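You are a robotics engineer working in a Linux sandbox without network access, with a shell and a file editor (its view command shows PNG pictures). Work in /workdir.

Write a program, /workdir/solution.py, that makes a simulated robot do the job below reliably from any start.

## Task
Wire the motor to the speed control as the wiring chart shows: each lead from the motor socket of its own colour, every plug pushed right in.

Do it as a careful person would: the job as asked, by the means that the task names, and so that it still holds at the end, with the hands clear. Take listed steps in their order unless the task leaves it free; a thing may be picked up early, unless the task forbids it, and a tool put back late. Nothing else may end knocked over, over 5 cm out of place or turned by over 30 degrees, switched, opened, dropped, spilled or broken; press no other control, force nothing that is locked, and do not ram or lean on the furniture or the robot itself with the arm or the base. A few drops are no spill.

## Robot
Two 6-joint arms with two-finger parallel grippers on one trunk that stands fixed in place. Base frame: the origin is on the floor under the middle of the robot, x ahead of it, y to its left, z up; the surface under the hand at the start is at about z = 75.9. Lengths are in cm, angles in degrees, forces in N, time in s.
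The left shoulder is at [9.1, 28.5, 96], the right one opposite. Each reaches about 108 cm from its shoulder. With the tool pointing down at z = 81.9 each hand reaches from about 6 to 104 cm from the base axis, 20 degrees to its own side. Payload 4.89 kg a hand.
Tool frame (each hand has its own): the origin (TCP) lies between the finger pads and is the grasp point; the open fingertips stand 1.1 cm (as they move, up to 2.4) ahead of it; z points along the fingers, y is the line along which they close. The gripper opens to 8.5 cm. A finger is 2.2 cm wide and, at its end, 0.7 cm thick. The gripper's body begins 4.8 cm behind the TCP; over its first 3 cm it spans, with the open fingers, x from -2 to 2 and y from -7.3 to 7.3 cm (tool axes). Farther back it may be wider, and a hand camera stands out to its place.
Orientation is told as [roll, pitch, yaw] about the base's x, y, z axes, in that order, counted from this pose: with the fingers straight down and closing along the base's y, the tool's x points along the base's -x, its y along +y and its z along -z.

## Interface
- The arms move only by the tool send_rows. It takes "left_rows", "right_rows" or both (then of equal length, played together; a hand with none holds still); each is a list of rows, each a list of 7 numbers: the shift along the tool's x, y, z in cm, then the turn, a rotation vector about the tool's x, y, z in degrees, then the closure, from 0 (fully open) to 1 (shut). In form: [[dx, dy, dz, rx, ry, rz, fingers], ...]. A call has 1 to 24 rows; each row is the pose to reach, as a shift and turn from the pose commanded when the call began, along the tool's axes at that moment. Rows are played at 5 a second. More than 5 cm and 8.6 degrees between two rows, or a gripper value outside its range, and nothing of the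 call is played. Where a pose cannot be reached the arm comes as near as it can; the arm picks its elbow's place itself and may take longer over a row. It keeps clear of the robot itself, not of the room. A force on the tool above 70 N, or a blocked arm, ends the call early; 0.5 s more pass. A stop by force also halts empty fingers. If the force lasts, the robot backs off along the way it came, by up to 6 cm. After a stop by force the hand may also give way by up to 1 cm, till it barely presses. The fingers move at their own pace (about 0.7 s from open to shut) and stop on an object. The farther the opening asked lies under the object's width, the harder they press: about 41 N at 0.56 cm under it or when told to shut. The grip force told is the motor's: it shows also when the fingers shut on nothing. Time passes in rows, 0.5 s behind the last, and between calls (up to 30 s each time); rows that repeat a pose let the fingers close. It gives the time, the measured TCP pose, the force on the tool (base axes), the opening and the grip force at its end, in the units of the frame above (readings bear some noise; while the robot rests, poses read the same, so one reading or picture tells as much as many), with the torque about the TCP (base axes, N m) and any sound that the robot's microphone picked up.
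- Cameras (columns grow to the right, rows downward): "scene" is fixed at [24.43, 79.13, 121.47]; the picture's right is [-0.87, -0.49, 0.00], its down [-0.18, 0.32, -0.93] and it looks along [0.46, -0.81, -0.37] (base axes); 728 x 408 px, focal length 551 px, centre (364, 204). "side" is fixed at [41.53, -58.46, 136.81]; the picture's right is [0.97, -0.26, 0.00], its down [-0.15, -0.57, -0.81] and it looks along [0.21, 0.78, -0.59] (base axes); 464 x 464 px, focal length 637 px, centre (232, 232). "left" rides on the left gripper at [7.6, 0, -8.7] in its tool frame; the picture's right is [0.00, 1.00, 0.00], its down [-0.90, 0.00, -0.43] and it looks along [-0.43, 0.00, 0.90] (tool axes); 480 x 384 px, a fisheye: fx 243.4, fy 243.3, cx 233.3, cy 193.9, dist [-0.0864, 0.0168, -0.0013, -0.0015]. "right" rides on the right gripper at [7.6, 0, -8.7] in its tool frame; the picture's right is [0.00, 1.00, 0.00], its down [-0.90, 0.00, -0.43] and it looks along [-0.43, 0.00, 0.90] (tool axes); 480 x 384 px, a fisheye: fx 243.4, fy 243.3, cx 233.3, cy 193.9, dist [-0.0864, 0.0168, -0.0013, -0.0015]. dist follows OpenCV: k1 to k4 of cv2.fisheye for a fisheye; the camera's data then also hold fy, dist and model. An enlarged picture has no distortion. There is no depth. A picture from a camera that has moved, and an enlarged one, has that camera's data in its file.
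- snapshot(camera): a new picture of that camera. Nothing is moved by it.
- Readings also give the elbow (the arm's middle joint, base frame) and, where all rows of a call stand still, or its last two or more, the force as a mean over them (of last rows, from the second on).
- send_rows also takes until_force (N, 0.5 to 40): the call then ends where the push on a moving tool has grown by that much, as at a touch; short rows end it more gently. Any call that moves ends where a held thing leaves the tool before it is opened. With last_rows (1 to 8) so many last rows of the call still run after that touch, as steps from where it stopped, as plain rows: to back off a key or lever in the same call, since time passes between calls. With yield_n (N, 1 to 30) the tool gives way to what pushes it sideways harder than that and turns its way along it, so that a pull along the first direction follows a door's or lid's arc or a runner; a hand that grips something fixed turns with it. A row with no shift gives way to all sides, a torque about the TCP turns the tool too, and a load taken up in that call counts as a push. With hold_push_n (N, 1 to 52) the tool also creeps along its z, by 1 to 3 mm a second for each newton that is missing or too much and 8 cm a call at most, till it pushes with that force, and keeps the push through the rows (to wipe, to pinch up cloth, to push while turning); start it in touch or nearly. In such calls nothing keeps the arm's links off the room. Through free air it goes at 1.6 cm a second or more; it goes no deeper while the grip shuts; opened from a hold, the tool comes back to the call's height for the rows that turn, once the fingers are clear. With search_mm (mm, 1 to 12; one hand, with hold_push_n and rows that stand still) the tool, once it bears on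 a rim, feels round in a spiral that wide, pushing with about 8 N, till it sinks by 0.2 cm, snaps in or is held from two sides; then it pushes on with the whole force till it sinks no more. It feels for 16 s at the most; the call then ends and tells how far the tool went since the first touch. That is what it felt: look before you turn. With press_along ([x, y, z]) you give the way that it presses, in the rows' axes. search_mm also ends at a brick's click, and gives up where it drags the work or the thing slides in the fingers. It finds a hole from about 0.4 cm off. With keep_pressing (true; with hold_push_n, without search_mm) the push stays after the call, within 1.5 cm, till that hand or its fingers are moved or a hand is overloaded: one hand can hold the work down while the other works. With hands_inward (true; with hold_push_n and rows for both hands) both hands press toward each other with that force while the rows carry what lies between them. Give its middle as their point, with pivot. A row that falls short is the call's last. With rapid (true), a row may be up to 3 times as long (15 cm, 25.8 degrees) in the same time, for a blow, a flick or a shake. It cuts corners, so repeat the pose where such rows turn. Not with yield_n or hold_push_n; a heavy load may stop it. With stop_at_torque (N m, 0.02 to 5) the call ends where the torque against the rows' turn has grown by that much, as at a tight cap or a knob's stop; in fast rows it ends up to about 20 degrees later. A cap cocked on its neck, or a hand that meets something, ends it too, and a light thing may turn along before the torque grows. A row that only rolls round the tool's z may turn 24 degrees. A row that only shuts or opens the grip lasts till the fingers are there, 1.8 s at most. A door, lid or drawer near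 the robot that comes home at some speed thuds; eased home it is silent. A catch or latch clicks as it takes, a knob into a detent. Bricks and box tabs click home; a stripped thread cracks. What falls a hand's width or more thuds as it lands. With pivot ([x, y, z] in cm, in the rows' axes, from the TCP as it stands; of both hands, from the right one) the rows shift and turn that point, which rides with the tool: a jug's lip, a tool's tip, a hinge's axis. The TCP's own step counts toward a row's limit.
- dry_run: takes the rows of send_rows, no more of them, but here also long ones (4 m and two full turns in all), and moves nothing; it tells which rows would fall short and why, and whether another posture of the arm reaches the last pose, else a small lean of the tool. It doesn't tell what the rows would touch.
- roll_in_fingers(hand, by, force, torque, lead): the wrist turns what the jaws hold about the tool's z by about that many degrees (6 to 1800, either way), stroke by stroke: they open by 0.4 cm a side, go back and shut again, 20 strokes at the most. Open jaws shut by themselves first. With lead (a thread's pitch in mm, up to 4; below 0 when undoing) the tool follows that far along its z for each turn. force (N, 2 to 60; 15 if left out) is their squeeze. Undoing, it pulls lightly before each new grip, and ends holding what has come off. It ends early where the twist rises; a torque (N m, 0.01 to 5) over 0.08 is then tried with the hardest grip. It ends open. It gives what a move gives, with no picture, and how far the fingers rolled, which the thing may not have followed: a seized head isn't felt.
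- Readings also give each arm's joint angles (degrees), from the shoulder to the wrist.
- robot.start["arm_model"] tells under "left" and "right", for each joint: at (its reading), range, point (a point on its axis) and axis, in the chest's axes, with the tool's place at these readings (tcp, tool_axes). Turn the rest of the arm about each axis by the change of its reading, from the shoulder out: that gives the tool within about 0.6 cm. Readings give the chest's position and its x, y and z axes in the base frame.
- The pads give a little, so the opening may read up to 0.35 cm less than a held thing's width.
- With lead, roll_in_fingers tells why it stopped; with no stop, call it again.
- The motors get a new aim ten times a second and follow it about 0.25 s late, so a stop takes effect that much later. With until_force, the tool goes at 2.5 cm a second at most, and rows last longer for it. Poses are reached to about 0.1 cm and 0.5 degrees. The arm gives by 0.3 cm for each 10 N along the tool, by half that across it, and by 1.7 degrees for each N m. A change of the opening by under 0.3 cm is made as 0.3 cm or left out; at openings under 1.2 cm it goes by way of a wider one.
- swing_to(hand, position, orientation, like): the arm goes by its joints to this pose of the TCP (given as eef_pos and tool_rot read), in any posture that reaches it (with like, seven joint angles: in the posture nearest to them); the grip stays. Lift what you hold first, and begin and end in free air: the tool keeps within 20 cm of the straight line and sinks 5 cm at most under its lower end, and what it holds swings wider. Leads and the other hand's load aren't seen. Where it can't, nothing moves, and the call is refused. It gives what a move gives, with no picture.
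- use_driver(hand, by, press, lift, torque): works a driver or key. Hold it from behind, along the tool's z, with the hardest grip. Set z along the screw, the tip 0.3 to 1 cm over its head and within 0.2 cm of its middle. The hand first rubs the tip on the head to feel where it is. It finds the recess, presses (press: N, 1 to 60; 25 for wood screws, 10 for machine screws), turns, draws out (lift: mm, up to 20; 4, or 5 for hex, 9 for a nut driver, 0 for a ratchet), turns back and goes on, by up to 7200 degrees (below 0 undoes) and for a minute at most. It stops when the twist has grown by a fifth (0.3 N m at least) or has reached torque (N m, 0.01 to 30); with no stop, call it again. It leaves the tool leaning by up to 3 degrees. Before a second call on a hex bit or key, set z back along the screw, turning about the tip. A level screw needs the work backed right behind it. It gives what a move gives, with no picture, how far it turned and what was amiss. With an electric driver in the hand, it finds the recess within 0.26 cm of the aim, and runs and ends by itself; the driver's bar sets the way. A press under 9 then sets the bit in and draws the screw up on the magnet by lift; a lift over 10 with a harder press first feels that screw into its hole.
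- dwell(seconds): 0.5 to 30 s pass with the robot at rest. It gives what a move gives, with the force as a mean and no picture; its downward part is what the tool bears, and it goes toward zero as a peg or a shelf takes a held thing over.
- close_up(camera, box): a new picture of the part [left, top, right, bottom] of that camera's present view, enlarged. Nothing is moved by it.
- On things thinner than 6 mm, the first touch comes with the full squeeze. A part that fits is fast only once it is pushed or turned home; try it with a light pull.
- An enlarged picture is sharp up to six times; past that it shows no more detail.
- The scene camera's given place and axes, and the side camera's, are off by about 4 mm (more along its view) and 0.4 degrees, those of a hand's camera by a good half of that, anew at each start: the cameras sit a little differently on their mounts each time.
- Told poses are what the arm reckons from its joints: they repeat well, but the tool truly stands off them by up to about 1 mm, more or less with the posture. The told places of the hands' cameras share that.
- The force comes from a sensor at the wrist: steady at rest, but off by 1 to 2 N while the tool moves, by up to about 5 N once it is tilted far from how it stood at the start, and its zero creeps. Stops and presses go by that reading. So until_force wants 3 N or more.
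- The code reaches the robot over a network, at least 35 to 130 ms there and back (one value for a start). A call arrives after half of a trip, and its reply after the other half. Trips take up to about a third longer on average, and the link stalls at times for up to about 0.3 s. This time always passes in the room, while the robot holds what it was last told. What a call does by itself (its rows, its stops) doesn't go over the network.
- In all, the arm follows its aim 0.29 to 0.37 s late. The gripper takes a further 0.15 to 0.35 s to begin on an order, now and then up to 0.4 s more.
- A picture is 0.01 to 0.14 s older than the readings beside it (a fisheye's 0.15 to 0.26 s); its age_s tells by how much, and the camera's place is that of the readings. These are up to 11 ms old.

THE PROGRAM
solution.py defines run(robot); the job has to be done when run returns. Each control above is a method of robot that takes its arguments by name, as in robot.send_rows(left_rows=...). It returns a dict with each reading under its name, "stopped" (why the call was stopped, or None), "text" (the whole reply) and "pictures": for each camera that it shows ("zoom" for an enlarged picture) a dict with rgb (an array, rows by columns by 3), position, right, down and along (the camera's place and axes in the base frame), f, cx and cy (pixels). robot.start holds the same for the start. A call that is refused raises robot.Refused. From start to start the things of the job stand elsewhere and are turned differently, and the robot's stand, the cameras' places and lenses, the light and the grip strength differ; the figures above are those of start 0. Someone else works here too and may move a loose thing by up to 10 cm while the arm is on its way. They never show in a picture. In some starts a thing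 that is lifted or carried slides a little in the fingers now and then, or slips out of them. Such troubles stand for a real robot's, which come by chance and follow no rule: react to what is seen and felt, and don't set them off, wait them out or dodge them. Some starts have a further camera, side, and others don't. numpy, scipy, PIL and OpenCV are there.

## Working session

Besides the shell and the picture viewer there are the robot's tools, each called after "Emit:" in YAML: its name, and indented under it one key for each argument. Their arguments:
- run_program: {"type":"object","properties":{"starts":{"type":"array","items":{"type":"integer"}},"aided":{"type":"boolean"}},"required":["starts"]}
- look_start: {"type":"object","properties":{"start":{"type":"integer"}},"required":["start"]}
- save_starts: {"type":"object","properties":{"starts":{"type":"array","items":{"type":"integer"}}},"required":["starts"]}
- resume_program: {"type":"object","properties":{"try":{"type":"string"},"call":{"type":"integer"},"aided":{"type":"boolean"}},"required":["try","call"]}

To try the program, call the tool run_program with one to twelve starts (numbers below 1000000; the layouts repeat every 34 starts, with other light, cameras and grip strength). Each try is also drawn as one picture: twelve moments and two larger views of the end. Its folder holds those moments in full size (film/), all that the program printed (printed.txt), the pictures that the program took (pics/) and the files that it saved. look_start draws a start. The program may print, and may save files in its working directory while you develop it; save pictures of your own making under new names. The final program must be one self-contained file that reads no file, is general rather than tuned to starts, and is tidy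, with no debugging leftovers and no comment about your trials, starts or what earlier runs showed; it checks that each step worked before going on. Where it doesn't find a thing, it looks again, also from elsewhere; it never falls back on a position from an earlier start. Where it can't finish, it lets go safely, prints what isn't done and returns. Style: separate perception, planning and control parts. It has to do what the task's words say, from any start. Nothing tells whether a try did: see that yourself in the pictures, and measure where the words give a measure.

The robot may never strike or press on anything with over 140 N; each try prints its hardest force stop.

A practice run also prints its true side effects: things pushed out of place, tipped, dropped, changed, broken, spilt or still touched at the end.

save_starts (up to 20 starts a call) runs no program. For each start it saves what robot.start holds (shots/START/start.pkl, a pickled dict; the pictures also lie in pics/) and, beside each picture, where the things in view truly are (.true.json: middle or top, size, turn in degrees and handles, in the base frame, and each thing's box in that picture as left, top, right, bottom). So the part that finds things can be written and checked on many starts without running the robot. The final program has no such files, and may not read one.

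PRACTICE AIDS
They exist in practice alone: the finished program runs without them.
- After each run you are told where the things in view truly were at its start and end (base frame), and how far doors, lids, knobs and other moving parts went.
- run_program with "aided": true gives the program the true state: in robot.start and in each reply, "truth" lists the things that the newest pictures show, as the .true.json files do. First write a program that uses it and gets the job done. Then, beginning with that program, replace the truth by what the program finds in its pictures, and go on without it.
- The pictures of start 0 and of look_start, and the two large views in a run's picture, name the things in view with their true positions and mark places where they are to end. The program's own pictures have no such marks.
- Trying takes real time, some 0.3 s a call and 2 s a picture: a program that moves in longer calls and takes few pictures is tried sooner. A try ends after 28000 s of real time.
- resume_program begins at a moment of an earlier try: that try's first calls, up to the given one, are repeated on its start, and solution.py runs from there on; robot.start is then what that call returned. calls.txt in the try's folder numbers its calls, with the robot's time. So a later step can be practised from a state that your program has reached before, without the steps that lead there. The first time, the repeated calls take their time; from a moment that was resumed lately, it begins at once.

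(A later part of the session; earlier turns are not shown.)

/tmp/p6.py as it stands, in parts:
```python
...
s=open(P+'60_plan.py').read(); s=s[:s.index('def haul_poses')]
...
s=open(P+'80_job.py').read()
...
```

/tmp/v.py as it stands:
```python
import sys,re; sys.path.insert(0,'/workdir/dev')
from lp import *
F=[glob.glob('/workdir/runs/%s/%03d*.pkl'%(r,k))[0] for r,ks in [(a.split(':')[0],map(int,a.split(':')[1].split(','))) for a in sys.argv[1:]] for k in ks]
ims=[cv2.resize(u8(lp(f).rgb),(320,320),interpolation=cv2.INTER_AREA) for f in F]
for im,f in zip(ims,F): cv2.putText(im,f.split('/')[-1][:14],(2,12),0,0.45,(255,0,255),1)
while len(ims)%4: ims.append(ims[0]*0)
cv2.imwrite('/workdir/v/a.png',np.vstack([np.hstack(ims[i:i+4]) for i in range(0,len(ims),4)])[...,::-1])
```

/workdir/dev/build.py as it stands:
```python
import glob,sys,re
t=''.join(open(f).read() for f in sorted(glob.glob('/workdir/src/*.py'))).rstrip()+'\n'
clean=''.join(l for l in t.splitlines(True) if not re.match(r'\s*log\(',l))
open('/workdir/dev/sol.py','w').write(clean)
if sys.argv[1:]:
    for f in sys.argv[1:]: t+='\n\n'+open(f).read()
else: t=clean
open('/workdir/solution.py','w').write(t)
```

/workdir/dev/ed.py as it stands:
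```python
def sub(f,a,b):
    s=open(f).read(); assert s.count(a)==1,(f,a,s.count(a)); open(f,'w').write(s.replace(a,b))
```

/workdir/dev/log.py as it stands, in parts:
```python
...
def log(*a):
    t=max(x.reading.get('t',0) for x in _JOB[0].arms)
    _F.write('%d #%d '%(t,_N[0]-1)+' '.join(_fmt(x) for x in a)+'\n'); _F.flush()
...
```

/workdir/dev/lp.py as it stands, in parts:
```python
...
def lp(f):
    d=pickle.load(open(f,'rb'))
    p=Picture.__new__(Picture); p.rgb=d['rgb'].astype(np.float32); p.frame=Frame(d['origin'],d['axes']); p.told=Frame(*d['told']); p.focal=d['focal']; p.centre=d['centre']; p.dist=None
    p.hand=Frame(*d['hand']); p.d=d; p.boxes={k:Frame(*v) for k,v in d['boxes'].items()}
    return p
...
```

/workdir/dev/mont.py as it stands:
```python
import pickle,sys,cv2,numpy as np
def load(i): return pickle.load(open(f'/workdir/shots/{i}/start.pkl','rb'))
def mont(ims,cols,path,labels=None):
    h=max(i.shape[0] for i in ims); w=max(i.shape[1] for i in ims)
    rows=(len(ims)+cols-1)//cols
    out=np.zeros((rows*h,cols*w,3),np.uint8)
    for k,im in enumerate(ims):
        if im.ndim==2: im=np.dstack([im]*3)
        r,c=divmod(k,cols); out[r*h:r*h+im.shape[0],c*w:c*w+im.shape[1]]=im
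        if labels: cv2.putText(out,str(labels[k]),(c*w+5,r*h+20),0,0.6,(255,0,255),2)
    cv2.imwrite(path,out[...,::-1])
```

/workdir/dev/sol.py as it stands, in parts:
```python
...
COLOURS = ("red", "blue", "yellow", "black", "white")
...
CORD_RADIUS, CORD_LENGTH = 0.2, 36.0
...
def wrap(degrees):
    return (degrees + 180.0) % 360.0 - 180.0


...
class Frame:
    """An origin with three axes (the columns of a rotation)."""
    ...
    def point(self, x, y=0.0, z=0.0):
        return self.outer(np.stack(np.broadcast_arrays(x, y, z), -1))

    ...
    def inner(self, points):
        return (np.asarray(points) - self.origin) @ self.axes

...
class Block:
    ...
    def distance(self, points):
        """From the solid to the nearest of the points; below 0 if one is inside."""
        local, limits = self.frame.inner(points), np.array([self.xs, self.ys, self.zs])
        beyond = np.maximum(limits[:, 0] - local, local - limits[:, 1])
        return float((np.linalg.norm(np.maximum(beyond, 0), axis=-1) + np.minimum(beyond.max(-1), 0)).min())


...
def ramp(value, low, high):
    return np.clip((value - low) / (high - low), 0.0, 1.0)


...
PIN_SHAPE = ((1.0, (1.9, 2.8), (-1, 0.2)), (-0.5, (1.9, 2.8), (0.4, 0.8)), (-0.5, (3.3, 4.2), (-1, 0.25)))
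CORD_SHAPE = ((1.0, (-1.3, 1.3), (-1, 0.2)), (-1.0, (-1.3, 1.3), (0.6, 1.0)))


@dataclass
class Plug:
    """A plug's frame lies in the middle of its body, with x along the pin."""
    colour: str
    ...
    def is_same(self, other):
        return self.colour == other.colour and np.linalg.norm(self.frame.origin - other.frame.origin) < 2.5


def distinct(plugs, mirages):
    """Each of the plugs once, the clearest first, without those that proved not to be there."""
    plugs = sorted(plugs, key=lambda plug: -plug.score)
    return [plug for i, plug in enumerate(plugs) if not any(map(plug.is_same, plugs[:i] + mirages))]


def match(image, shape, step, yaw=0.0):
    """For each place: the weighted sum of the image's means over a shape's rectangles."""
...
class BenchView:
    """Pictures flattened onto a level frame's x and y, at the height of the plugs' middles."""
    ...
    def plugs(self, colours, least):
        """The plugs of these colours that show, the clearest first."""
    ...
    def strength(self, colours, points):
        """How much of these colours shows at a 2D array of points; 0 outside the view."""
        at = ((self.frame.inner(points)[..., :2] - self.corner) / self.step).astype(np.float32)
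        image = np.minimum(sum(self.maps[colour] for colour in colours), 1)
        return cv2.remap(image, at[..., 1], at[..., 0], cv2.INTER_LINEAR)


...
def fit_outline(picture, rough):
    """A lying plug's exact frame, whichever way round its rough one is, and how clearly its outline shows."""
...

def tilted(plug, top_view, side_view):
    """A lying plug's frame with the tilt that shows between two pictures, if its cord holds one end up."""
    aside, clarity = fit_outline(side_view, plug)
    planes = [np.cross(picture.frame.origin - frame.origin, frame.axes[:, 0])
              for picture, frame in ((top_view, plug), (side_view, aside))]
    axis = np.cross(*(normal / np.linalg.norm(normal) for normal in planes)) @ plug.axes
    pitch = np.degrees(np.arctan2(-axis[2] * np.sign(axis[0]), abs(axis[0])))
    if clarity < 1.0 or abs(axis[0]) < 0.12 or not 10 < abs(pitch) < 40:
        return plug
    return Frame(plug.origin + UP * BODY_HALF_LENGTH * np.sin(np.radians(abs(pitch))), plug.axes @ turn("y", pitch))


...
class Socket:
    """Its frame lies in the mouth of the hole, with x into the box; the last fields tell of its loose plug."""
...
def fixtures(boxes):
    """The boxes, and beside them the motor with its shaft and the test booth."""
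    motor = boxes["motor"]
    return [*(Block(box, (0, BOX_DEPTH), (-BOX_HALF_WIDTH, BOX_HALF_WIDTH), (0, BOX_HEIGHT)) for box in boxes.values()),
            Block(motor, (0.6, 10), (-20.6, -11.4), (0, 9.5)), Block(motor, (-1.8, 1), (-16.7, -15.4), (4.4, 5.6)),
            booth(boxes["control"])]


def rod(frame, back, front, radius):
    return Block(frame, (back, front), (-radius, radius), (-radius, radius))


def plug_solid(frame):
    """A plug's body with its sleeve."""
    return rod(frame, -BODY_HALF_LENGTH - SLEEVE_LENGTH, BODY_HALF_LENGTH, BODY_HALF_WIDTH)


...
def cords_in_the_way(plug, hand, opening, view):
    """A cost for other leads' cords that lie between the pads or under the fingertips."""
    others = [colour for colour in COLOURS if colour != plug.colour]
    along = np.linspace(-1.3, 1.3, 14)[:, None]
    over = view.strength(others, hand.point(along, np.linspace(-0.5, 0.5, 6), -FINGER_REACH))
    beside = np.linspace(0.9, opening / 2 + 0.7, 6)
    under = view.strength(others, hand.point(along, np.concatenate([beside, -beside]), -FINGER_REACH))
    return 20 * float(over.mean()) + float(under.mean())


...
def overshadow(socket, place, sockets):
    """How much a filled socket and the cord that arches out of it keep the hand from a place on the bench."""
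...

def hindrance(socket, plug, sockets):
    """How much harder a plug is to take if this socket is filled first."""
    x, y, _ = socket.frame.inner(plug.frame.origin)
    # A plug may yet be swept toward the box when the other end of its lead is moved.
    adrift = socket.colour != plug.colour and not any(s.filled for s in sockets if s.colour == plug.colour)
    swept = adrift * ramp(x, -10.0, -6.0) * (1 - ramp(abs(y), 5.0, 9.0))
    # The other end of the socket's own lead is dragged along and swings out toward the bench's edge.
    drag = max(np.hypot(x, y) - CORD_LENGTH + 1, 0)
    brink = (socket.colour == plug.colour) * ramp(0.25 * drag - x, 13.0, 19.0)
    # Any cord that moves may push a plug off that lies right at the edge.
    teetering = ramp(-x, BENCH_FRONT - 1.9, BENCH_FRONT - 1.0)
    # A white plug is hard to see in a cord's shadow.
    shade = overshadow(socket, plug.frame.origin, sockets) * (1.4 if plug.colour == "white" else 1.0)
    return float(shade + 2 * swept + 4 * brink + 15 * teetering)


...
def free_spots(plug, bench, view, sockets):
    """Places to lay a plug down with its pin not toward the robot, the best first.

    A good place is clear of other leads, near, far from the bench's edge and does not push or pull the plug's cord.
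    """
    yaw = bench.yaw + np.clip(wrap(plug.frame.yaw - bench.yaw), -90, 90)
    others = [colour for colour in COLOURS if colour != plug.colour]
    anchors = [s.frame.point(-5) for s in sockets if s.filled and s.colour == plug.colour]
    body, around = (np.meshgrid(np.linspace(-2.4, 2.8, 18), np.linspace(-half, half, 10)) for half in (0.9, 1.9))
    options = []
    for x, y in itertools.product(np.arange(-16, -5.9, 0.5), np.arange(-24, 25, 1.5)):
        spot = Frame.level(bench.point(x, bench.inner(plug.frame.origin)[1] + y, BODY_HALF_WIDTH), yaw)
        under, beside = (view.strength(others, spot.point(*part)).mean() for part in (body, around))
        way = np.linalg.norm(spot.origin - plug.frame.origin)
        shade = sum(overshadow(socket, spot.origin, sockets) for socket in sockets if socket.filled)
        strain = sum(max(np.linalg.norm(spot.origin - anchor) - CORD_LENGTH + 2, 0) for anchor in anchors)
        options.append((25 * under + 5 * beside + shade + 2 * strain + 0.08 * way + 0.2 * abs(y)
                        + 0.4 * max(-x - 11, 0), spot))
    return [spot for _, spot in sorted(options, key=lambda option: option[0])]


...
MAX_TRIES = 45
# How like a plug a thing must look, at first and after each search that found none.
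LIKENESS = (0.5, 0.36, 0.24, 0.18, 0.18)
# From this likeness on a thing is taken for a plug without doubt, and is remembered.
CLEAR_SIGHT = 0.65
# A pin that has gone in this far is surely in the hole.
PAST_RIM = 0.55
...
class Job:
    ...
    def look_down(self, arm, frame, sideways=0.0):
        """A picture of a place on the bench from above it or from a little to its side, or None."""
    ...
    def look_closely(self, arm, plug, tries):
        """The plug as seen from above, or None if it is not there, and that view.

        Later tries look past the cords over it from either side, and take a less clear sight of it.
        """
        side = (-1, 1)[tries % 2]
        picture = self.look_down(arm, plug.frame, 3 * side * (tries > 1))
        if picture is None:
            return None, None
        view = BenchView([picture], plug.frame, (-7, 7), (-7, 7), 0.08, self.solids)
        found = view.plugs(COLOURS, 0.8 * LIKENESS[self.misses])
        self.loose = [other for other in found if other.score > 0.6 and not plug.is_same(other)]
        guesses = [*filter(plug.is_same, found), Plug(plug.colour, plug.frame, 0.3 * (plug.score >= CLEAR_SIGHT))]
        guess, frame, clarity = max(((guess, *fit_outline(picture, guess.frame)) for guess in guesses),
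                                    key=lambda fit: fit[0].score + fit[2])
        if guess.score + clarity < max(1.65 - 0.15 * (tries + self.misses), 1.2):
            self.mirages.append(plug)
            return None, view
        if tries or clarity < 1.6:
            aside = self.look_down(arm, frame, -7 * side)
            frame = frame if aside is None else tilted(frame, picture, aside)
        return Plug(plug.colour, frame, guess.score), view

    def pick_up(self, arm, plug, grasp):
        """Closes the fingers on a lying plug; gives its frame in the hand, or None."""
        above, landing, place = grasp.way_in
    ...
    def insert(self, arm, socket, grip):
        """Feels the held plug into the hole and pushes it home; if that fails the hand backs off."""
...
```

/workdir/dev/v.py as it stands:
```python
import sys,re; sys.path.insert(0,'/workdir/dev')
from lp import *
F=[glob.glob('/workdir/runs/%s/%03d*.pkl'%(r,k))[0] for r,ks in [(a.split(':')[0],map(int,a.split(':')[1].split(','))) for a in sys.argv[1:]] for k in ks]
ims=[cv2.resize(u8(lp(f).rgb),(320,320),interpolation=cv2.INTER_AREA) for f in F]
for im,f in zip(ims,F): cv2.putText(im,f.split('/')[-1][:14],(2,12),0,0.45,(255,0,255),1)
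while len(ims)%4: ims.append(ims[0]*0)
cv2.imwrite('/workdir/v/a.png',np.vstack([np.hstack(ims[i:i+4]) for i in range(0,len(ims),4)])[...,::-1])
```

```bash
cd /workdir && cat dev/log.py dev/lp.py dev/exph.py; cat /tmp/e1.py | head -40
```

```text
import pickle as _pk, sys as _sys, time as _time
_N=[0]; _JOB=[None]; _LAST=[None]
def _fmt(v):
    if isinstance(v,Job): return ''
    if isinstance(v,(float,np.floating)): return '%.2f'%v
    if isinstance(v,Plug):
        b=_JOB[0].bench; return '%s %.1f %.1f %d %.2f'%(v.colour[:3],*b.inner(v.frame.origin)[:2],wrap(v.frame.yaw-b.yaw),v.score)
    if isinstance(v,Frame): return '<%s|%s>'%(_fmt(v.origin),_fmt(Rotation.from_matrix(v.axes).as_euler('xyz',degrees=True)))
    if isinstance(v,(list,tuple,np.ndarray)): return '['+('; ' if len(v) and isinstance(v[0],Plug) else ' ').join(_fmt(x) for x in v)+']'
    return str(v)[:110]
_F=open('log.txt','w')
def log(*a):
    t=max(x.reading.get('t',0) for x in _JOB[0].arms)
    _F.write('%d #%d '%(t,_N[0]-1)+' '.join(_fmt(x) for x in a)+'\n'); _F.flush()
_init=Job.__init__
def _init2(self,robot):
    _JOB[0]=self
    class R:
        start=robot.start; Refused=robot.Refused
        def __getattr__(s,n):
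            def f(**k):
                r=getattr(robot,n)(**k); _LAST[0]=r
                if n not in('close_up','snapshot'):
                    L=[l[:160] for l in r['text'].splitlines() if l.startswith('heard') or 'leant' in l or 'short' in l or 'blocked' in l or 'left the' in l]
                    if r['stopped'] and 'as much as was asked' not in r['stopped']: L.append('STOP in '+_sys._getframe(2).f_code.co_name+'/'+_sys._getframe(3).f_code.co_name+' '+r['stopped'][-90:]); L.append(r['stopped'][:110])
                    if L: log('  !',*L)
                return r
            return f
    _init(self,R())
Job.__init__=_init2
_look=Arm.look
def _look2(self,points):
    p=_look(self,points); f=_sys._getframe(1)
    if f.f_code.co_name.startswith('<'): f=f.f_back
    tag=f.f_code.co_name; J=_JOB[0]; note={}
    while f is not None:
        for k,v in f.f_locals.items():
            if k in note: continue
            if k=='grip' and isinstance(v,Frame): note[k]=(v.origin,v.axes)
            if k=='socket' and isinstance(v,Socket): note[k]=(v.colour,v.frame.origin,v.frame.axes)
            if k=='plug' and isinstance(v,Plug): note[k]=(v.colour,v.frame.origin,v.frame.axes)
        f=f.f_back
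    d=dict(rgb=p.rgb.astype(np.uint8),origin=p.frame.origin,axes=p.frame.axes,told=(p.told.origin,p.told.axes),focal=p.focal,centre=p.centre,hand=(self.pose.origin,self.pose.axes),side=self.side,
           boxes={k:(b.origin,b.axes) for k,b in J.boxes.items()},points=np.array(points),note=note,t=self.reading.get('t'),opening=self.opening,truth=_LAST[0].get('truth'),
           sockets=[(s.box,s.colour,s.frame.origin,s.frame.axes,s.filled) for s in J.sockets])
    _pk.dump(d,open('%03d_%s.pkl'%(_N[0],tag),'wb')); _N[0]+=1
    return p
Arm.look=_look2
import sys,pickle,glob,cv2,numpy as np,importlib
sys.path.insert(0,'/workdir/dev')
import sol
from sol import *
from mont import mont,load
def lp(f):
    d=pickle.load(open(f,'rb'))
    p=Picture.__new__(Picture); p.rgb=d['rgb'].astype(np.float32); p.frame=Frame(d['origin'],d['axes']); p.told=Frame(*d['told']); p.focal=d['focal']; p.centre=d['centre']; p.dist=None
    p.hand=Frame(*d['hand']); p.d=d; p.boxes={k:Frame(*v) for k,v in d['boxes'].items()}
    return p
def u8(x): return np.clip(x,0,255).astype(np.uint8)
COL={'red':(255,0,0),'blue':(0,0,255),'yellow':(255,200,0),'black':(0,160,0),'white':(255,0,255)}
def draw_view(v,plugs,sc=1):
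    im=u8(v.flat).copy(); im[~v.seen]//=2
    im=cv2.resize(im,None,fx=sc,fy=sc,interpolation=cv2.INTER_CUBIC)
    def px(P): return np.round((((v.frame.inner(P)[...,:2]-v.corner)/v.step+0.5)*sc-0.5)[...,::-1]*16).astype(np.int32)
    for p in plugs:
        cv2.polylines(im,[px(p.frame.point([-1.5,1.5,1.5,-1.5],[-.85,-.85,.85,.85]))],True,COL[p.colour],1,cv2.LINE_AA,4)
        cv2.polylines(im,[px(p.frame.point([2.9,3.6]))],False,COL[p.colour],1,cv2.LINE_AA,4)
    return im
import pickle
def harness(robot,start,pkl):
    s=pickle.load(open(f'/workdir/shots/{start}/start.pkl','rb'))
    class R:
        Refused=robot.Refused
        def __getattr__(_,n): return getattr(robot,n)
    r=R(); r.start=s
    J=Job(r); d=pickle.load(open(pkl,'rb'))
    now=robot.dwell(seconds=0.5)
    for a in J.arms: a.reading=now; a.closure=1-min(a.opening/FULL_OPENING,1)
    J.boxes={k:Frame(*v) for k,v in d['boxes'].items()}
    J.sockets=[Socket(b,c,Frame(o,a),f) for b,c,o,a,f in d['sockets']]
    arm=[a for a in J.arms if a.side==d['side']][0]
    rel=Frame(*d['told']).relative(Frame(d['origin'],d['axes']))
    arm.mount_error=np.concatenate([rel.origin,Rotation.from_matrix(rel.axes).as_rotvec(degrees=True)])
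    J.workers=[arm]; J.active=arm
    import glob,os
    for f in sorted(glob.glob(os.path.dirname(pkl)+'/*.pkl'))[::-1]:
        e=pickle.load(open(f,'rb'))
        if e['side']!=arm.side:
            o=[a for a in J.arms if a.side==e['side']][0]; rel=Frame(*e['told']).relative(Frame(e['origin'],e['axes']))
            o.mount_error=np.concatenate([rel.origin,Rotation.from_matrix(rel.axes).as_rotvec(degrees=True)]); J.workers.append(o); break
    return J,arm
def st(J,arm,tag):
    p=J.bench.relative(arm.pose)
    print(tag,_fmt(p),'F',arm.reading[arm.side+"_wrist_force"],'w',arm.opening,arm.reading[arm.side+'_grasp_force'],(arm.reading['stopped'] or '')[:60])
def run(robot):
    import glob
    J,arm=harness(robot,18,glob.glob(f'/workdir/runs/033_start120/083_*.pkl')[0])
    for a in J.arms: a.reach.obstacles=[booth(J.bench)]
    for s in J.sockets:
        if not s.filled: s.last_seen=Frame.level(J.bench.point(-10.8,-25.5,0.65),J.bench.yaw-90)
    global MAX_TRIES; MAX_TRIES=14
    J.wire(); J.finish()
```

```bash
cd /workdir && rm -f v/a.png && python3 dev/v.py 036_start151:54,60,67,102,110,117,125,123
```

```text
(no output)
```

View /workdir/v/a.png

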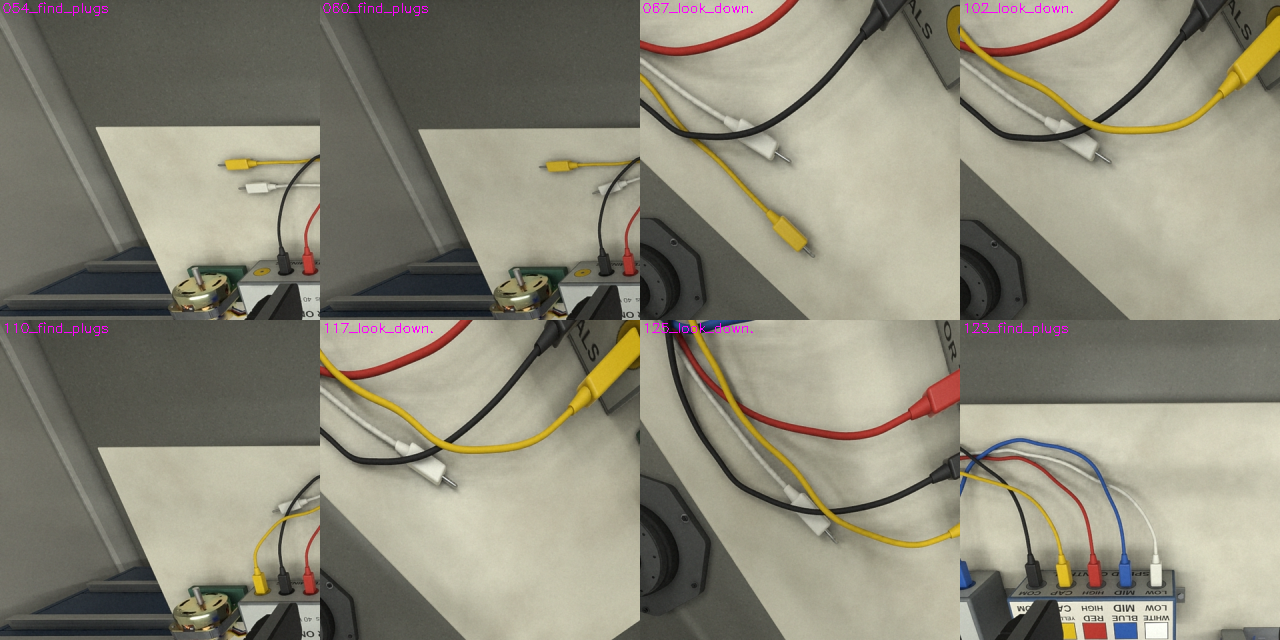

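```bash
cd /workdir && grep -E "NEXT|hidden|close|outline|plugs|tilt" runs/036_start124/log.txt | sed -n 1,48p | cut -c1-330; ls runs/036_start124/*.pkl | sed 's/.*\///' | sed -n 28,66p | tr '\n' ' '
```

```text
39 #12 plugs  [yel -16.5 -37.9 -90 1.11; blu -7.5 16.5 90 1.06; blu -5.9 -24.4 -88 1.04; bla -10.3 -38.2 -89 1.03; red -1.4 10.8 89 1.03; yel -16.1 2.9 89 0.98; red -1.2 -30.1 -89 0.98; whi -11.3 17.7 89 0.84; bla -9.0 2.7 87 0.79; whi -11.9 -23.2 -90 0.78; bla -5.1 -49.6 -6 0.53]
39 #12 hidden  []
39 #12 NEXT  [blu -5.9 -24.4 -88 1.04] motor 0
48 #13 close  [blu -6.0 -24.3 -87 1.01; whi -12.0 -23.2 -88 0.68; red -1.3 -29.4 85 0.68]
48 #13 outline [blu -6.0 -24.3 -87 1.01] 1.86
88 #20 plugs  [yel -16.6 -37.9 -90 1.12; red -1.4 10.8 89 1.03; yel -16.1 2.9 89 1.00; blu -7.5 16.7 90 1.00; bla -10.7 -38.1 -90 0.94; red -1.4 -30.1 -89 0.91; bla -9.0 2.7 87 0.84; whi -12.0 -23.2 -90 0.83; whi -11.3 17.7 89 0.80; bla -4.8 -49.5 1 0.54]
88 #20 hidden  []
88 #20 NEXT  [red -1.4 10.8 89 1.03] control 0
96 #21 close  [red -1.2 10.7 89 1.07; blu -7.2 15.5 -81 0.58]
96 #21 outline [red -1.3 10.6 89 1.07] 1.97
121 #24 plugs  [yel -16.5 -38.1 -90 1.12; bla -10.3 -38.2 -90 1.05; yel -16.1 2.9 89 1.02; blu -7.4 16.7 91 0.99; bla -9.2 1.2 -89 0.93; red -1.2 -29.1 -80 0.90; red -9.4 10.8 92 0.85; whi -11.3 17.7 89 0.82; whi -11.8 -23.4 -90 0.82; bla -4.8 -49.6 -6 0.54]
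121 #24 hidden  []
121 #24 NEXT  [red -1.2 -29.1 -80 0.90] motor 0
131 #25 close  [red -1.3 -29.0 -80 1.05]
131 #25 outline [red -1.3 -29.0 -81 1.05] 1.77
153 #28 plugs  [yel -16.6 -37.9 -90 1.10; red -5.8 -29.2 -80 1.04; yel -16.1 3.0 89 1.01; red -9.5 11.4 99 1.00; blu -7.4 16.7 91 0.99; bla -10.7 -38.1 -90 0.96; bla -9.2 1.5 -90 0.92; whi -11.3 17.7 89 0.81; whi -12.0 -23.2 -89 0.80; bla -4.8 -49.5 0 0.54]
153 #28 hidden  []
153 #28 NEXT  [red -5.8 -29.2 -80 1.04] motor 1
158 #29 close  [red -5.9 -29.0 -80 1.01; bla -10.3 -36.7 98 0.67; whi -12.3 -23.3 -79 0.67]
158 #29 outline [red -5.9 -29.0 -82 1.01] 1.79
161 #30 tilt -6.70 1.57 0.29
199 #37 plugs  [yel -16.7 -38.1 -90 1.12; yel -16.1 3.0 89 0.98; red -8.9 10.7 89 0.95; blu -7.4 16.7 91 0.94; bla -10.6 -38.2 -90 0.93; whi -11.3 17.7 89 0.82; whi -12.0 -23.2 -90 0.75; bla -4.8 -49.5 0 0.57]
203 #39 plugs  [yel -16.7 -38.1 -90 1.12; yel -16.1 3.0 89 0.98; red -8.9 10.7 89 0.95; blu -7.4 16.7 91 0.94; bla -10.6 -38.2 -90 0.93; whi -12.0 -23.1 -90 0.85; whi -11.3 17.7 89 0.82; bla -4.8 -49.5 0 0.57]
210 #41 plugs  [yel -16.7 -38.1 -90 1.12; yel -15.9 2.8 88 1.01; red -8.9 10.7 89 0.95; blu -7.4 16.3 95 0.95; bla -10.6 -38.2 -90 0.93; whi -12.0 -23.1 -90 0.85; whi -11.3 17.7 89 0.82; bla -4.8 -49.5 0 0.57]
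210 #41 hidden  [bla -9.2 1.5 -90 0.65]
210 #41 NEXT  [bla -9.2 1.5 -90 0.65] control 0
219 #42 close  [yel -16.1 3.0 89 1.02; bla -8.9 2.8 89 0.47]
219 #42 outline [bla -9.0 2.7 87 0.47] 1.27
226 #43 tilt -9.18 1.11 -0.29
247 #46 plugs  [yel -16.6 -37.9 -90 1.02; yel -16.1 2.9 89 1.02; blu -7.2 16.8 98 0.98; bla -10.5 -38.1 -90 0.94; red -10.8 8.9 102 0.94; whi -12.0 -23.2 -89 0.81; bla -8.0 2.7 89 0.80; whi -11.3 17.7 89 0.79; bla -4.7 -49.5 4 0.54]
247 #46 hidden  [red -8.9 10.7 89 0.65]
247 #46 NEXT  [bla -8.0 2.7 89 0.80] control 1
252 #47 close  [bla -7.9 2.7 88 1.05; red -10.9 8.7 107 0.79]
252 #47 outline [bla -8.0 2.6 91 1.05] 1.87
255 #48 tilt 1.37 1.61 0.28
274 #51 plugs  [yel -16.6 -37.9 -90 1.11; yel -16.1 2.9 89 1.04; red -10.1 8.4 100 0.99; bla -10.6 -37.9 -90 0.96; blu -7.2 16.8 97 0.92; whi -11.3 17.7 89 0.79; whi -12.0 -23.2 -90 0.78; bla -8.0 0.8 -100 0.70; bla -4.8 -49.5 2 0.54]
274 #51 hidden  []
274 #51 NEXT  [bla -8.0 0.8 -100 0.70] control 2
280 #52 close  [bla -7.8 2.8 87 0.88; red -9.8 7.9 -109 0.60]
280 #52 outline [bla -7.9 2.8 86 0.88] 1.70
287 #53 tilt 12.96 1.45 -0.17
325 #59 plugs  [bla -10.2 -37.5 -89 1.07; yel -16.6 -37.9 -90 1.06; blu -9.5 15.2 49 1.05; yel -16.1 3.0 89 0.99; red -13.2 7.5 87 0.83; whi -12.0 -23.2 -89 0.79; whi -11.3 17.7 88 0.77; bla -12.4 2.9 78 0.69; bla -4.7 -49.5 2 0.55]
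325 #59 hidden  [red -10.1 8.4 100 0.65; blu -7.2 16.8 97 0.65]
325 #59 NEXT  [red -13.2 7.5 87 0.83] control 1
330 #60 close  [yel -16.0 2.8 87 1.10; bla -12.4 2.8 77 1.02; red -13.2 7.5 86 0.99; blu -10.6 13.5 -111 0.42]
330 #60 outline [red -13.1 7.4 83 0.99] 1.61
333 #61 tilt -15.69 1.50 0.30
416 #72 plugs  [yel -16.6 -37.9 -90 1.11; yel -16.1 3.0 89 1.08; bla -10.2 -37.5 -89 1.05; blu -9.9 15.8 60 1.03; bla -12.7 2.3 69 0.92; whi -12.0 -23.2 -89 0.79; whi -11.3 17.7 88 0.76; bla -4.9 -49.6 0 0.57]
027_find_plugs.pkl 028_find_plugs.pkl 029_look_down.pkl 030_look_down.pkl 031_check_grip.pkl 032_check_grip.pkl 033_check_grip.pkl 034_look_at_hole.pkl 035_find_plugs.pkl 036_find_plugs.pkl 037_find_plugs.pkl 038_find_plugs.pkl 039_find_plugs.pkl 040_find_plugs.pkl 041_find_plugs.pkl 042_look_down.pkl 043_look_down.pkl 044_find_plugs.pkl 045_find_plugs.pkl 046_find_plugs.pkl 047_look_down.pkl 048_look_down.pkl 049_find_plugs.pkl 050_find_plugs.pkl 051_find_plugs.pkl 052_look_down.pkl 053_look_down.pkl 054_check_grip.pkl 055_check_grip.pkl 056_check_grip.pkl 057_find_plugs.pkl 058_find_plugs.pkl 059_find_plugs.pkl 060_look_down.pkl 061_look_down.pkl 062_check_grip.pkl 063_check_grip.pkl 064_check_grip.pkl 065_look_at_hole.pkl 
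```

```bash
cd /workdir && rm -f v/a.png && python3 dev/v.py 036_start124:42,43,47,52,54,56,60,62
```

```text
(no output)
```

View /workdir/v/a.png

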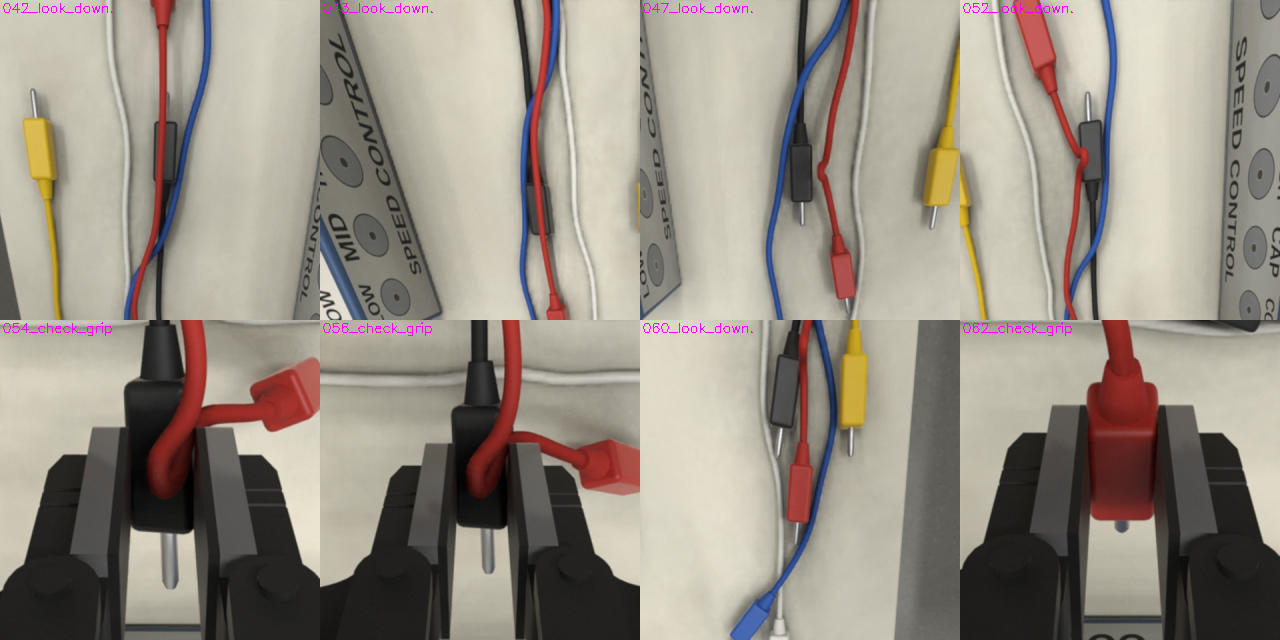

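```bash
cd /workdir && nproc && cat > /tmp/wide.py <<'EOF'
import sys; sys.path.insert(0,'/workdir/dev')
from lp import *
from multiprocessing import Pool
import re,os
cv2.setNumThreads(1)
def one(f):
    p=lp(f); d=p.d
    if 'plug' not in d['note']: return
    c,o,a=d['note']['plug']; plug=Plug(c,Frame(o,a),1.0)
    socks=[Socket(b,cc,Frame(oo,aa),ff) for b,cc,oo,aa,ff in d['sockets']]
    solids=fixtures(p.boxes)+[plug_solid(s.seat) for s in socks if s.filled]
    v=BenchView([p],plug.frame,(-7,7),(-7,7),0.08,solids)
    out=[]
    for g in v.plugs([c],0.18)[:3]:
        fr,cl=fit_outline(p,g.frame)
        body=fr.point(*np.meshgrid(np.linspace(-1.3,1.3,10),np.linspace(-.5,.5,6)))
        oth=max(v.strength([k],body).mean() for k in COLOURS if k!=c)
        out.append((plug.is_same(g),g.score,cl,float(oth),*p.boxes['control'].inner(fr.origin)[:2],np.linalg.norm(fr.origin-o)))
    return f,c,out
if __name__=='__main__':
    F=[]
    for r in sorted(glob.glob('/workdir/runs/0[23][3469]_*')):
        if not os.path.exists(r+'/log.txt'): continue
        for l in open(r+'/log.txt'):
            m=re.match(r'\d+ #(\d+) close',l)
            if m: F+=glob.glob(r+'/%03d_*.pkl'%int(m.group(1)))
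    print(len(F))
    R=[x for x in Pool(4).map(one,F) if x]
    pickle.dump(R,open('/tmp/wide.pkl','wb'))
EOF
python3 dev/build.py dev/log.py; time python3 /tmp/wide.py
```

```text
2
712
real	4m28.967s
user	8m47.957s
sys	0m4.145s
```

```bash
cd /workdir && python3 - <<'EOF'
import pickle,numpy as np
R=pickle.load(open('/tmp/wide.pkl','rb'))
same=[];
for f,c,out in R:
    s=[o for o in out if o[0]]; n=[o for o in out if not o[0]]
    bs=max([o[1]+o[2] for o in s],default=0); 
    if s: same.append(max(s,key=lambda o:o[1]+o[2])[3])
    if n:
        b=max(n,key=lambda o:o[1]+o[2])
        if b[1]+b[2]>1.2 and b[1]+b[2]>bs-0.3: print(f[14:40],c,'same %.2f'%bs,'other',' '.join('%.2f'%x for x in b[1:]))
print(np.percentile(same,[50,90,99,100]), np.sort(same)[-8:])
allo=[(o[1]+o[2],o[3],f[14:40],c,o[4],o[5]) for f,c,out in R for o in out if not o[0] and o[1]+o[2]>1.4]
print(len(allo)); 
for a in sorted(allo)[::-1][:60]: print('%.2f %.2f %s %s %.1f %.1f'%a)
EOF
```

```text
029_start122/189_look_down black same 1.73 other 1.04 1.16 0.00 -15.63 5.31 5.11
034_start120/038_look_down white same 0.00 other 0.55 1.33 0.15 -9.55 -24.76 6.64
036_start151/067_look_down white same 0.00 other 0.30 1.31 0.19 -11.79 -25.18 4.70
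036_start151/102_look_down white same 0.00 other 0.38 1.43 0.22 -11.82 -25.07 4.81
036_start151/117_look_down white same 0.00 other 0.47 1.36 0.20 -11.74 -25.06 4.81
[0.         0.         0.18873293 0.38598406] [0.18906733 0.19035295 0.19459873 0.20839487 0.20854641 0.20905724
 0.24478985 0.38598406]
39
2.20 0.00 029_start122/189_look_down black -15.6 5.3
1.88 0.15 034_start120/038_look_down white -9.5 -24.8
1.83 0.20 036_start151/117_look_down white -11.7 -25.1
1.81 0.22 036_start151/102_look_down white -11.8 -25.1
1.68 0.88 036_start140/033_look_down red -9.9 8.7
1.61 0.19 036_start151/067_look_down white -11.8 -25.2
1.60 0.00 029_start122/189_look_down black -20.1 -4.2
1.56 0.02 024_start88/256_look_close black -12.0 -7.1
1.55 0.97 036_start124/060_look_down red -12.7 2.7
1.54 0.00 024_start88/154_look_close black -8.0 -7.9
1.52 0.00 024_start88/150_look_close black -8.8 -7.9
1.50 0.00 033_start120/038_look_down yellow -14.8 -1.9
1.50 0.15 024_start88/228_look_close black -11.6 -10.0
1.50 0.00 033_start153/043_look_down black -10.8 -0.6
1.49 0.00 024_start85/105_look_close black -9.1 -7.4
1.49 0.09 033_start121/031_look_down blue -9.6 -24.3
1.48 0.11 024_start88/228_look_close black -13.6 -12.9
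1.48 0.09 024_start88/252_look_close black -7.5 -14.9
1.47 0.03 036_start124/052_look_down black -8.3 4.7
1.46 0.08 029_start72/076_look_down. black -11.1 2.5
1.46 0.14 024_start88/217_look_close black -11.2 -9.8
1.45 0.00 024_start86/064_look_close yellow -15.0 -1.6
1.44 0.00 033_start110/046_look_down red -8.6 -29.1
1.44 0.05 024_start85/275_look_close black -14.6 -7.7
1.44 0.42 023_start79/022_look_close blue -2.7 -13.7
1.44 0.17 024_start88/205_look_close black -10.3 -7.5
1.44 0.16 024_start88/240_look_close black -10.7 -8.2
1.44 0.17 024_start88/201_look_close black -10.2 -7.5
1.44 0.07 024_start88/077_look_close black -9.7 -3.6
1.43 0.04 029_start87/014_look_down. red -9.8 -0.7
1.43 0.07 036_start148/069_look_down black -11.7 1.9
1.43 0.20 029_start76/010_look_down. red -2.3 2.9
1.42 0.02 036_start141/077_look_down yellow -16.0 -2.8
1.42 0.00 023_start69/014_look_close blue -7.2 -13.6
1.42 0.15 024_start85/194_look_close black -12.0 -8.4
1.40 0.06 024_start85/233_look_close black -14.6 -7.6
1.40 0.00 024_start85/078_look_close white -11.6 -25.2
1.40 0.62 036_start140/038_look_down red -10.2 7.5
1.40 0.09 024_start88/205_look_close black -11.9 -7.5
```

```bash
cd /workdir && cat /tmp/ord.py; cat dev/ed.py; cp -r src /tmp/src_v9_check; diff -r src /tmp/src_v9 && echo same
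```

```text
import sys,re,glob; sys.path.insert(0,'/workdir/dev'); sys.path.insert(0,'/tmp')
import sol,sol_old,numpy as np
full={c[:3]:c for c in sol.COLOURS}
seen={}
for d in sorted(glob.glob('runs/023*')+glob.glob('runs/033*')):
    l=next(l for l in open(d+'/log.txt') if ' plugs ' in l)
    seen[int(d.split('start')[1])%34]=[p for p in re.findall(r'(\w{3}) (-?[\d.]+) (-?[\d.]+) (-?\d+) ([\d.]+)',l.split('plugs')[1])]
for lay,P in sorted(seen.items()):
    out=[]
    for m in (sol_old,sol):
        S=[m.Socket('control',c,m.Frame.level([0,3.6*(k-2),4],0)) for k,c in enumerate('black yellow red blue white'.split())]+[m.Socket('motor',c,m.Frame.level([0,-23+3.6*(k-2),4],0)) for k,c in enumerate('yellow black red white blue'.split())]
        L=[m.Plug(full[c],m.Frame.level([float(x),float(y),0.65],float(a)),float(s)) for c,x,y,a,s in P]
        L=[p for p,_ in m.pair_up(L,S)]; o='';tot=0
        while L:
            p,s=m.next_pair(m.pair_up(L,S),S)
            h=sum(sol.overshadow(t,p.frame.origin,S) for t in S if t.filled and t.colour!=p.colour); tot+=h
            s.filled=True; L=[q for q in L if q is not p]; c='K' if p.colour=='black' else p.colour[0].upper(); o+=(c if s.box=='control' else c.lower())+('*' if h>1.5 else '')
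        out.append('%-13s %.1f'%(o,tot))
    print(lay,*out,sep='\t')
def sub(f,a,b):
    s=open(f).read(); assert s.count(a)==1,(f,a,s.count(a)); open(f,'w').write(s.replace(a,b))
same
```

```bash
cd /workdir && cp dev/sol.py /tmp/sol_old.py && python3 - <<'EOF'
import sys; sys.path.insert(0,'dev')
from ed import sub
sub('src/40_plugs.py','''def tilted(plug, top_view, side_view):''','''def recognise(expected, picture, view):
    """A plug as it lies in a close view, where it may have moved a little, and how clearly its outline shows."""
    body, fits = np.meshgrid(np.linspace(-1.3, 1.3, 10), np.linspace(-0.5, 0.5, 6)), []
    for guess in [*view.plugs([expected.colour], LIKENESS[-1])[:3], expected]:
        frame, clarity = fit_outline(picture, guess.frame)
        if view.strength(other_colours(expected), frame.point(*body)).mean() < 0.7:
            fits.append((Plug(expected.colour, frame, guess.score), clarity))
    return max(fits, key=lambda fit: fit[0].score + fit[1], default=(expected, 0.0))


def tilted(plug, top_view, side_view):''')
sub('src/40_plugs.py','''def distinct(plugs, mirages):''','''def other_colours(plug):
    return [colour for colour in COLOURS if colour != plug.colour]


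def distinct(plugs, mirages):''')
sub('src/40_plugs.py','''CORD_SHAPE = ((1.0, (-1.3, 1.3), (-1, 0.2)), (-1.0, (-1.3, 1.3), (0.6, 1.0)))
''','''CORD_SHAPE = ((1.0, (-1.3, 1.3), (-1, 0.2)), (-1.0, (-1.3, 1.3), (0.6, 1.0)))
# How like a plug a thing must look, at first and after each search that found none.
LIKENESS = (0.5, 0.36, 0.24, 0.18, 0.18)
# From this likeness on a thing is taken for a plug without doubt, and is remembered.
CLEAR_SIGHT = 0.65
''')
sub('src/70_arm.py','''# How like a plug a thing must look, at first and after each search that found none.
LIKENESS = (0.5, 0.36, 0.24, 0.18, 0.18)
# From this likeness on a thing is taken for a plug without doubt, and is remembered.
CLEAR_SIGHT = 0.65
''','')
sub('src/80_job.py','''        found = view.plugs(COLOURS, 0.8 * LIKENESS[self.misses])
        log('close', self, found)
        self.loose = [other for other in found if other.score > 0.6 and not plug.is_same(other)]
        guesses = [*filter(plug.is_same, found), Plug(plug.colour, plug.frame, 0.3 * (plug.score >= CLEAR_SIGHT))]
        guess, frame, clarity = max(((guess, *fit_outline(picture, guess.frame)) for guess in guesses),
                                    key=lambda fit: fit[0].score + fit[2])
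        log('outline', [Plug(plug.colour, frame, guess.score)], clarity)
        if guess.score + clarity < max(1.65 - 0.15 * (tries + self.misses), 1.2):
            self.mirages.append(plug)
            return None, view
        if tries or clarity < 1.6:
            aside = self.look_down(arm, frame, -7 * side)
            frame = frame if aside is None else tilted(frame, picture, aside)
        return Plug(plug.colour, frame, guess.score), view
''','''        sure = plug.score >= CLEAR_SIGHT
        found, clarity = recognise(Plug(plug.colour, plug.frame, 0.3 * sure), picture, view)
        self.loose = [other for other in view.plugs(COLOURS, 0.6) if not found.is_same(other)]
        log('close', self, self.loose)
        log('outline', [found], clarity)
        if found.score + clarity < max(1.65 - 0.15 * (tries + self.misses + sure), 1.2):
            self.mirages.append(plug)
            return None, view
        if tries or clarity < 1.6:
            aside = self.look_down(arm, found.frame, -7 * side)
            found.frame = found.frame if aside is None else tilted(found.frame, picture, aside)
        return found, view
''')
sub('src/60_plan.py','''    others = [colour for colour in COLOURS if colour != plug.colour]
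    along = np.linspace(-1.3, 1.3, 14)[:, None]
''','''    others, along = other_colours(plug), np.linspace(-1.3, 1.3, 14)[:, None]
''')
sub('src/60_plan.py','''    others = [colour for colour in COLOURS if colour != plug.colour]
    anchors = [s.frame.point(-5) for s in sockets if s.filled and s.colour == plug.colour]
''','''    others = other_colours(plug)
    anchors = [s.frame.point(-5) for s in sockets if s.filled and s.colour == plug.colour]
    lying = [s.last_seen.origin for s in sockets if s.last_seen and not s.filled and s.colour in others]
''')
sub('src/60_plan.py','''        shade = sum(overshadow(socket, spot.origin, sockets) for socket in sockets if socket.filled)
        strain = sum(max(np.linalg.norm(spot.origin - anchor) - CORD_LENGTH + 2, 0) for anchor in anchors)
        options.append((25 * under + 5 * beside + shade + 2 * strain + 0.08 * way + 0.2 * abs(y)
                        + 0.4 * max(-x - 11, 0), spot))
''','''        strain = sum(max(np.linalg.norm(spot.origin - anchor) - CORD_LENGTH + 2, 0) for anchor in anchors)
        covered = sum(1 - ramp(rod(spot, -12, -3, 0).distance([place]), 0.8, 2.2) for place in lying)
        options.append((25 * under + 5 * beside + shade_at(spot.origin, sockets) + 2 * strain + 2 * covered
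                        + 0.08 * way + 0.2 * abs(y) + 0.4 * max(-x - 11, 0), spot))
''')
sub('src/60_plan.py','''    A good place is clear of other leads, near, far from the bench's edge and does not push or pull the plug's cord.
''','''    A good place is clear of other leads, near and far from the bench's edge; the plug's cord is not
    pushed or pulled there, and does not come to lie on another plug.
''')
sub('src/60_plan.py','''def hindrance(socket, plug, sockets):''','''def shade_at(place, sockets):
    return sum(overshadow(socket, place, sockets) for socket in sockets if socket.filled)


def hindrance(socket, plug, sockets):''')
sub('src/60_plan.py','''    # The other end of the socket's own lead is dragged along and swings out toward the bench's edge.
    drag = max(np.hypot(x, y) - CORD_LENGTH + 1, 0)
    brink = (socket.colour == plug.colour) * ramp(0.25 * drag - x, 13.0, 19.0)
''','''    # The other end of the socket's own lead is dragged along, under other cords or out toward the bench's edge.
    drag = (socket.colour == plug.colour) * max(np.hypot(x, y) - CORD_LENGTH + 1, 0)
    dragged = plug.frame.point(-1.2 * drag)
    buried = max(shade_at(dragged, sockets) - shade_at(plug.frame.origin, sockets), 0)
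    brink = (socket.colour == plug.colour) * ramp(0.25 * drag - x, 13.0, 19.0)
''')
sub('src/60_plan.py','''    shade = overshadow(socket, plug.frame.origin, sockets) * (1.4 if plug.colour == "white" else 1.0)
''','''    shade = (overshadow(socket, plug.frame.origin, sockets) + buried) * (1.4 if plug.colour == "white" else 1.0)
''')
EOF
python3 dev/build.py dev/log.py; sed -i "s#glob.glob('runs/023\*')+glob.glob('runs/033\*')#glob.glob('runs/023*')+glob.glob('runs/033*')+glob.glob('runs/036*')#" /tmp/ord.py; python3 /tmp/ord.py
```

```text
0	RBbrKWwkYy    0.3	RBbrKWwkYy    0.3
1	brRkKBwWYy    0.0	brRkKBwWYy    0.0
2	bBRWwrKkYy    0.9	bBRWwrKkYy    0.9
3	rRbKBwkWYy    0.2	rRbKBwkWYy    0.2
4	RrYbBwykKW    1.9	RrYbBwykKW    1.9
5	brBRkKWwYy    1.1	bRBrKkwWYy    1.1
6	bRBrkKwWYy    0.5	bRBrKkwWYy    0.5
7	bBRwrKkWYy    1.0	bBRwrKkWYy    1.0
8	RBbWwrKkYy    0.8	RBbWwrKkYy    0.8
9	RbrKBWwkYy    0.3	RbrKBWwkYy    0.3
10	RbrBKwWkyY    2.3	RbrBKwWkYy    2.3
11	KkbrRYyBwW    0.1	KkbrRYyBwW    0.1
12	RBbwWrkKyY*   1.8	RBbwWrKkY*y   1.8
13	KRBbrkwWYy    0.0	KRBbrkwWYy    0.0
14	brKRBWwkYy    0.1	brKRBwWkYy    0.1
15	brKkRBwWYy    0.1	brKkRBwWYy    0.1
16	bKkrRBwWYy    0.2	bKkrRBwWYy    0.2
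17	YbryRKBwkW    0.8	YbryRKBwkW    0.8
18	bRBrWwyY*Kk   3.0	bRBrWwyY*Kk   3.0
19	RbrKBkwWYy    0.1	RbrKBkwWYy    0.1
20	RbBWwkrKYy    0.7	RbBWwKkrYy    0.7
21	RBbrkKyYwW    1.9	RBbrkKyYwW    1.9
22	brRKBWwkyY    1.7	brRKBWwkYy    1.7
23	bKRrBWwkyY    0.3	bKRrBwWkYy    0.3
```

```bash
cd /workdir && python3 - <<'EOF'
import sys; sys.path.insert(0,'dev')
from ed import sub
sub('src/60_plan.py','''    dragged = plug.frame.point(-1.2 * drag)
''','''    dragged = socket.frame.point(x, y - np.copysign(1.2 * drag, y))
''')
EOF
python3 dev/build.py dev/log.py; python3 /tmp/ord.py | awk '$2!=$4'
python3 - <<'EOF'
import sys; sys.path.insert(0,'/workdir/dev')
from lp import *
for f in ['036_start151/067','034_start120/038','036_start124/042','036_start124/060','036_start140/033']:
    p=lp(glob.glob('/workdir/runs/'+f+'*.pkl')[0]); d=p.d
    c,o,a=d['note']['plug']; plug=Plug(c,Frame(o,a),0.3)
    socks=[Socket(b,cc,Frame(oo,aa),ff) for b,cc,oo,aa,ff in d['sockets']]
    v=BenchView([p],plug.frame,(-7,7),(-7,7),0.08,fixtures(p.boxes)+[plug_solid(s.seat) for s in socks if s.filled])
    g,cl=recognise(plug,p,v); b=p.boxes['control']
    print(f,c,b.inner(g.frame.origin).round(1),round(wrap(g.frame.yaw-b.yaw)),round(g.score,2),round(cl,2))
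EOF
```

```text
5	brBRkKWwYy    1.1	brBRKkwWYy    1.1
6	bRBrkKwWYy    0.5	bRBrKkwWYy    0.5
10	RbrBKwWkyY    2.3	RbrBKwWkYy    2.3
12	RBbwWrkKyY*   1.8	RBbwWrKkY*y   1.8
14	brKRBWwkYy    0.1	brKRBwWkYy    0.1
20	RbBWwkrKYy    0.7	RbBWwKkrYy    0.7
22	brRKBWwkyY    1.7	brRKBWwkYy    1.7
23	bKRrBWwkyY    0.3	bKRrBwWkYy    0.3
036_start151/067 white [-11.8 -25.2   0.6] -74 0.3 1.31
034_start120/038 white [ -9.5 -24.8   0.6] -71 0.55 1.33
036_start124/042 black [-9.   2.7  0.6] 87 0.47 1.27
036_start124/060 red [-13.1   7.4   0.6] 83 0.99 1.61
036_start140/033 red [-8.4 11.5  0.7] 79 1.06 1.84
```

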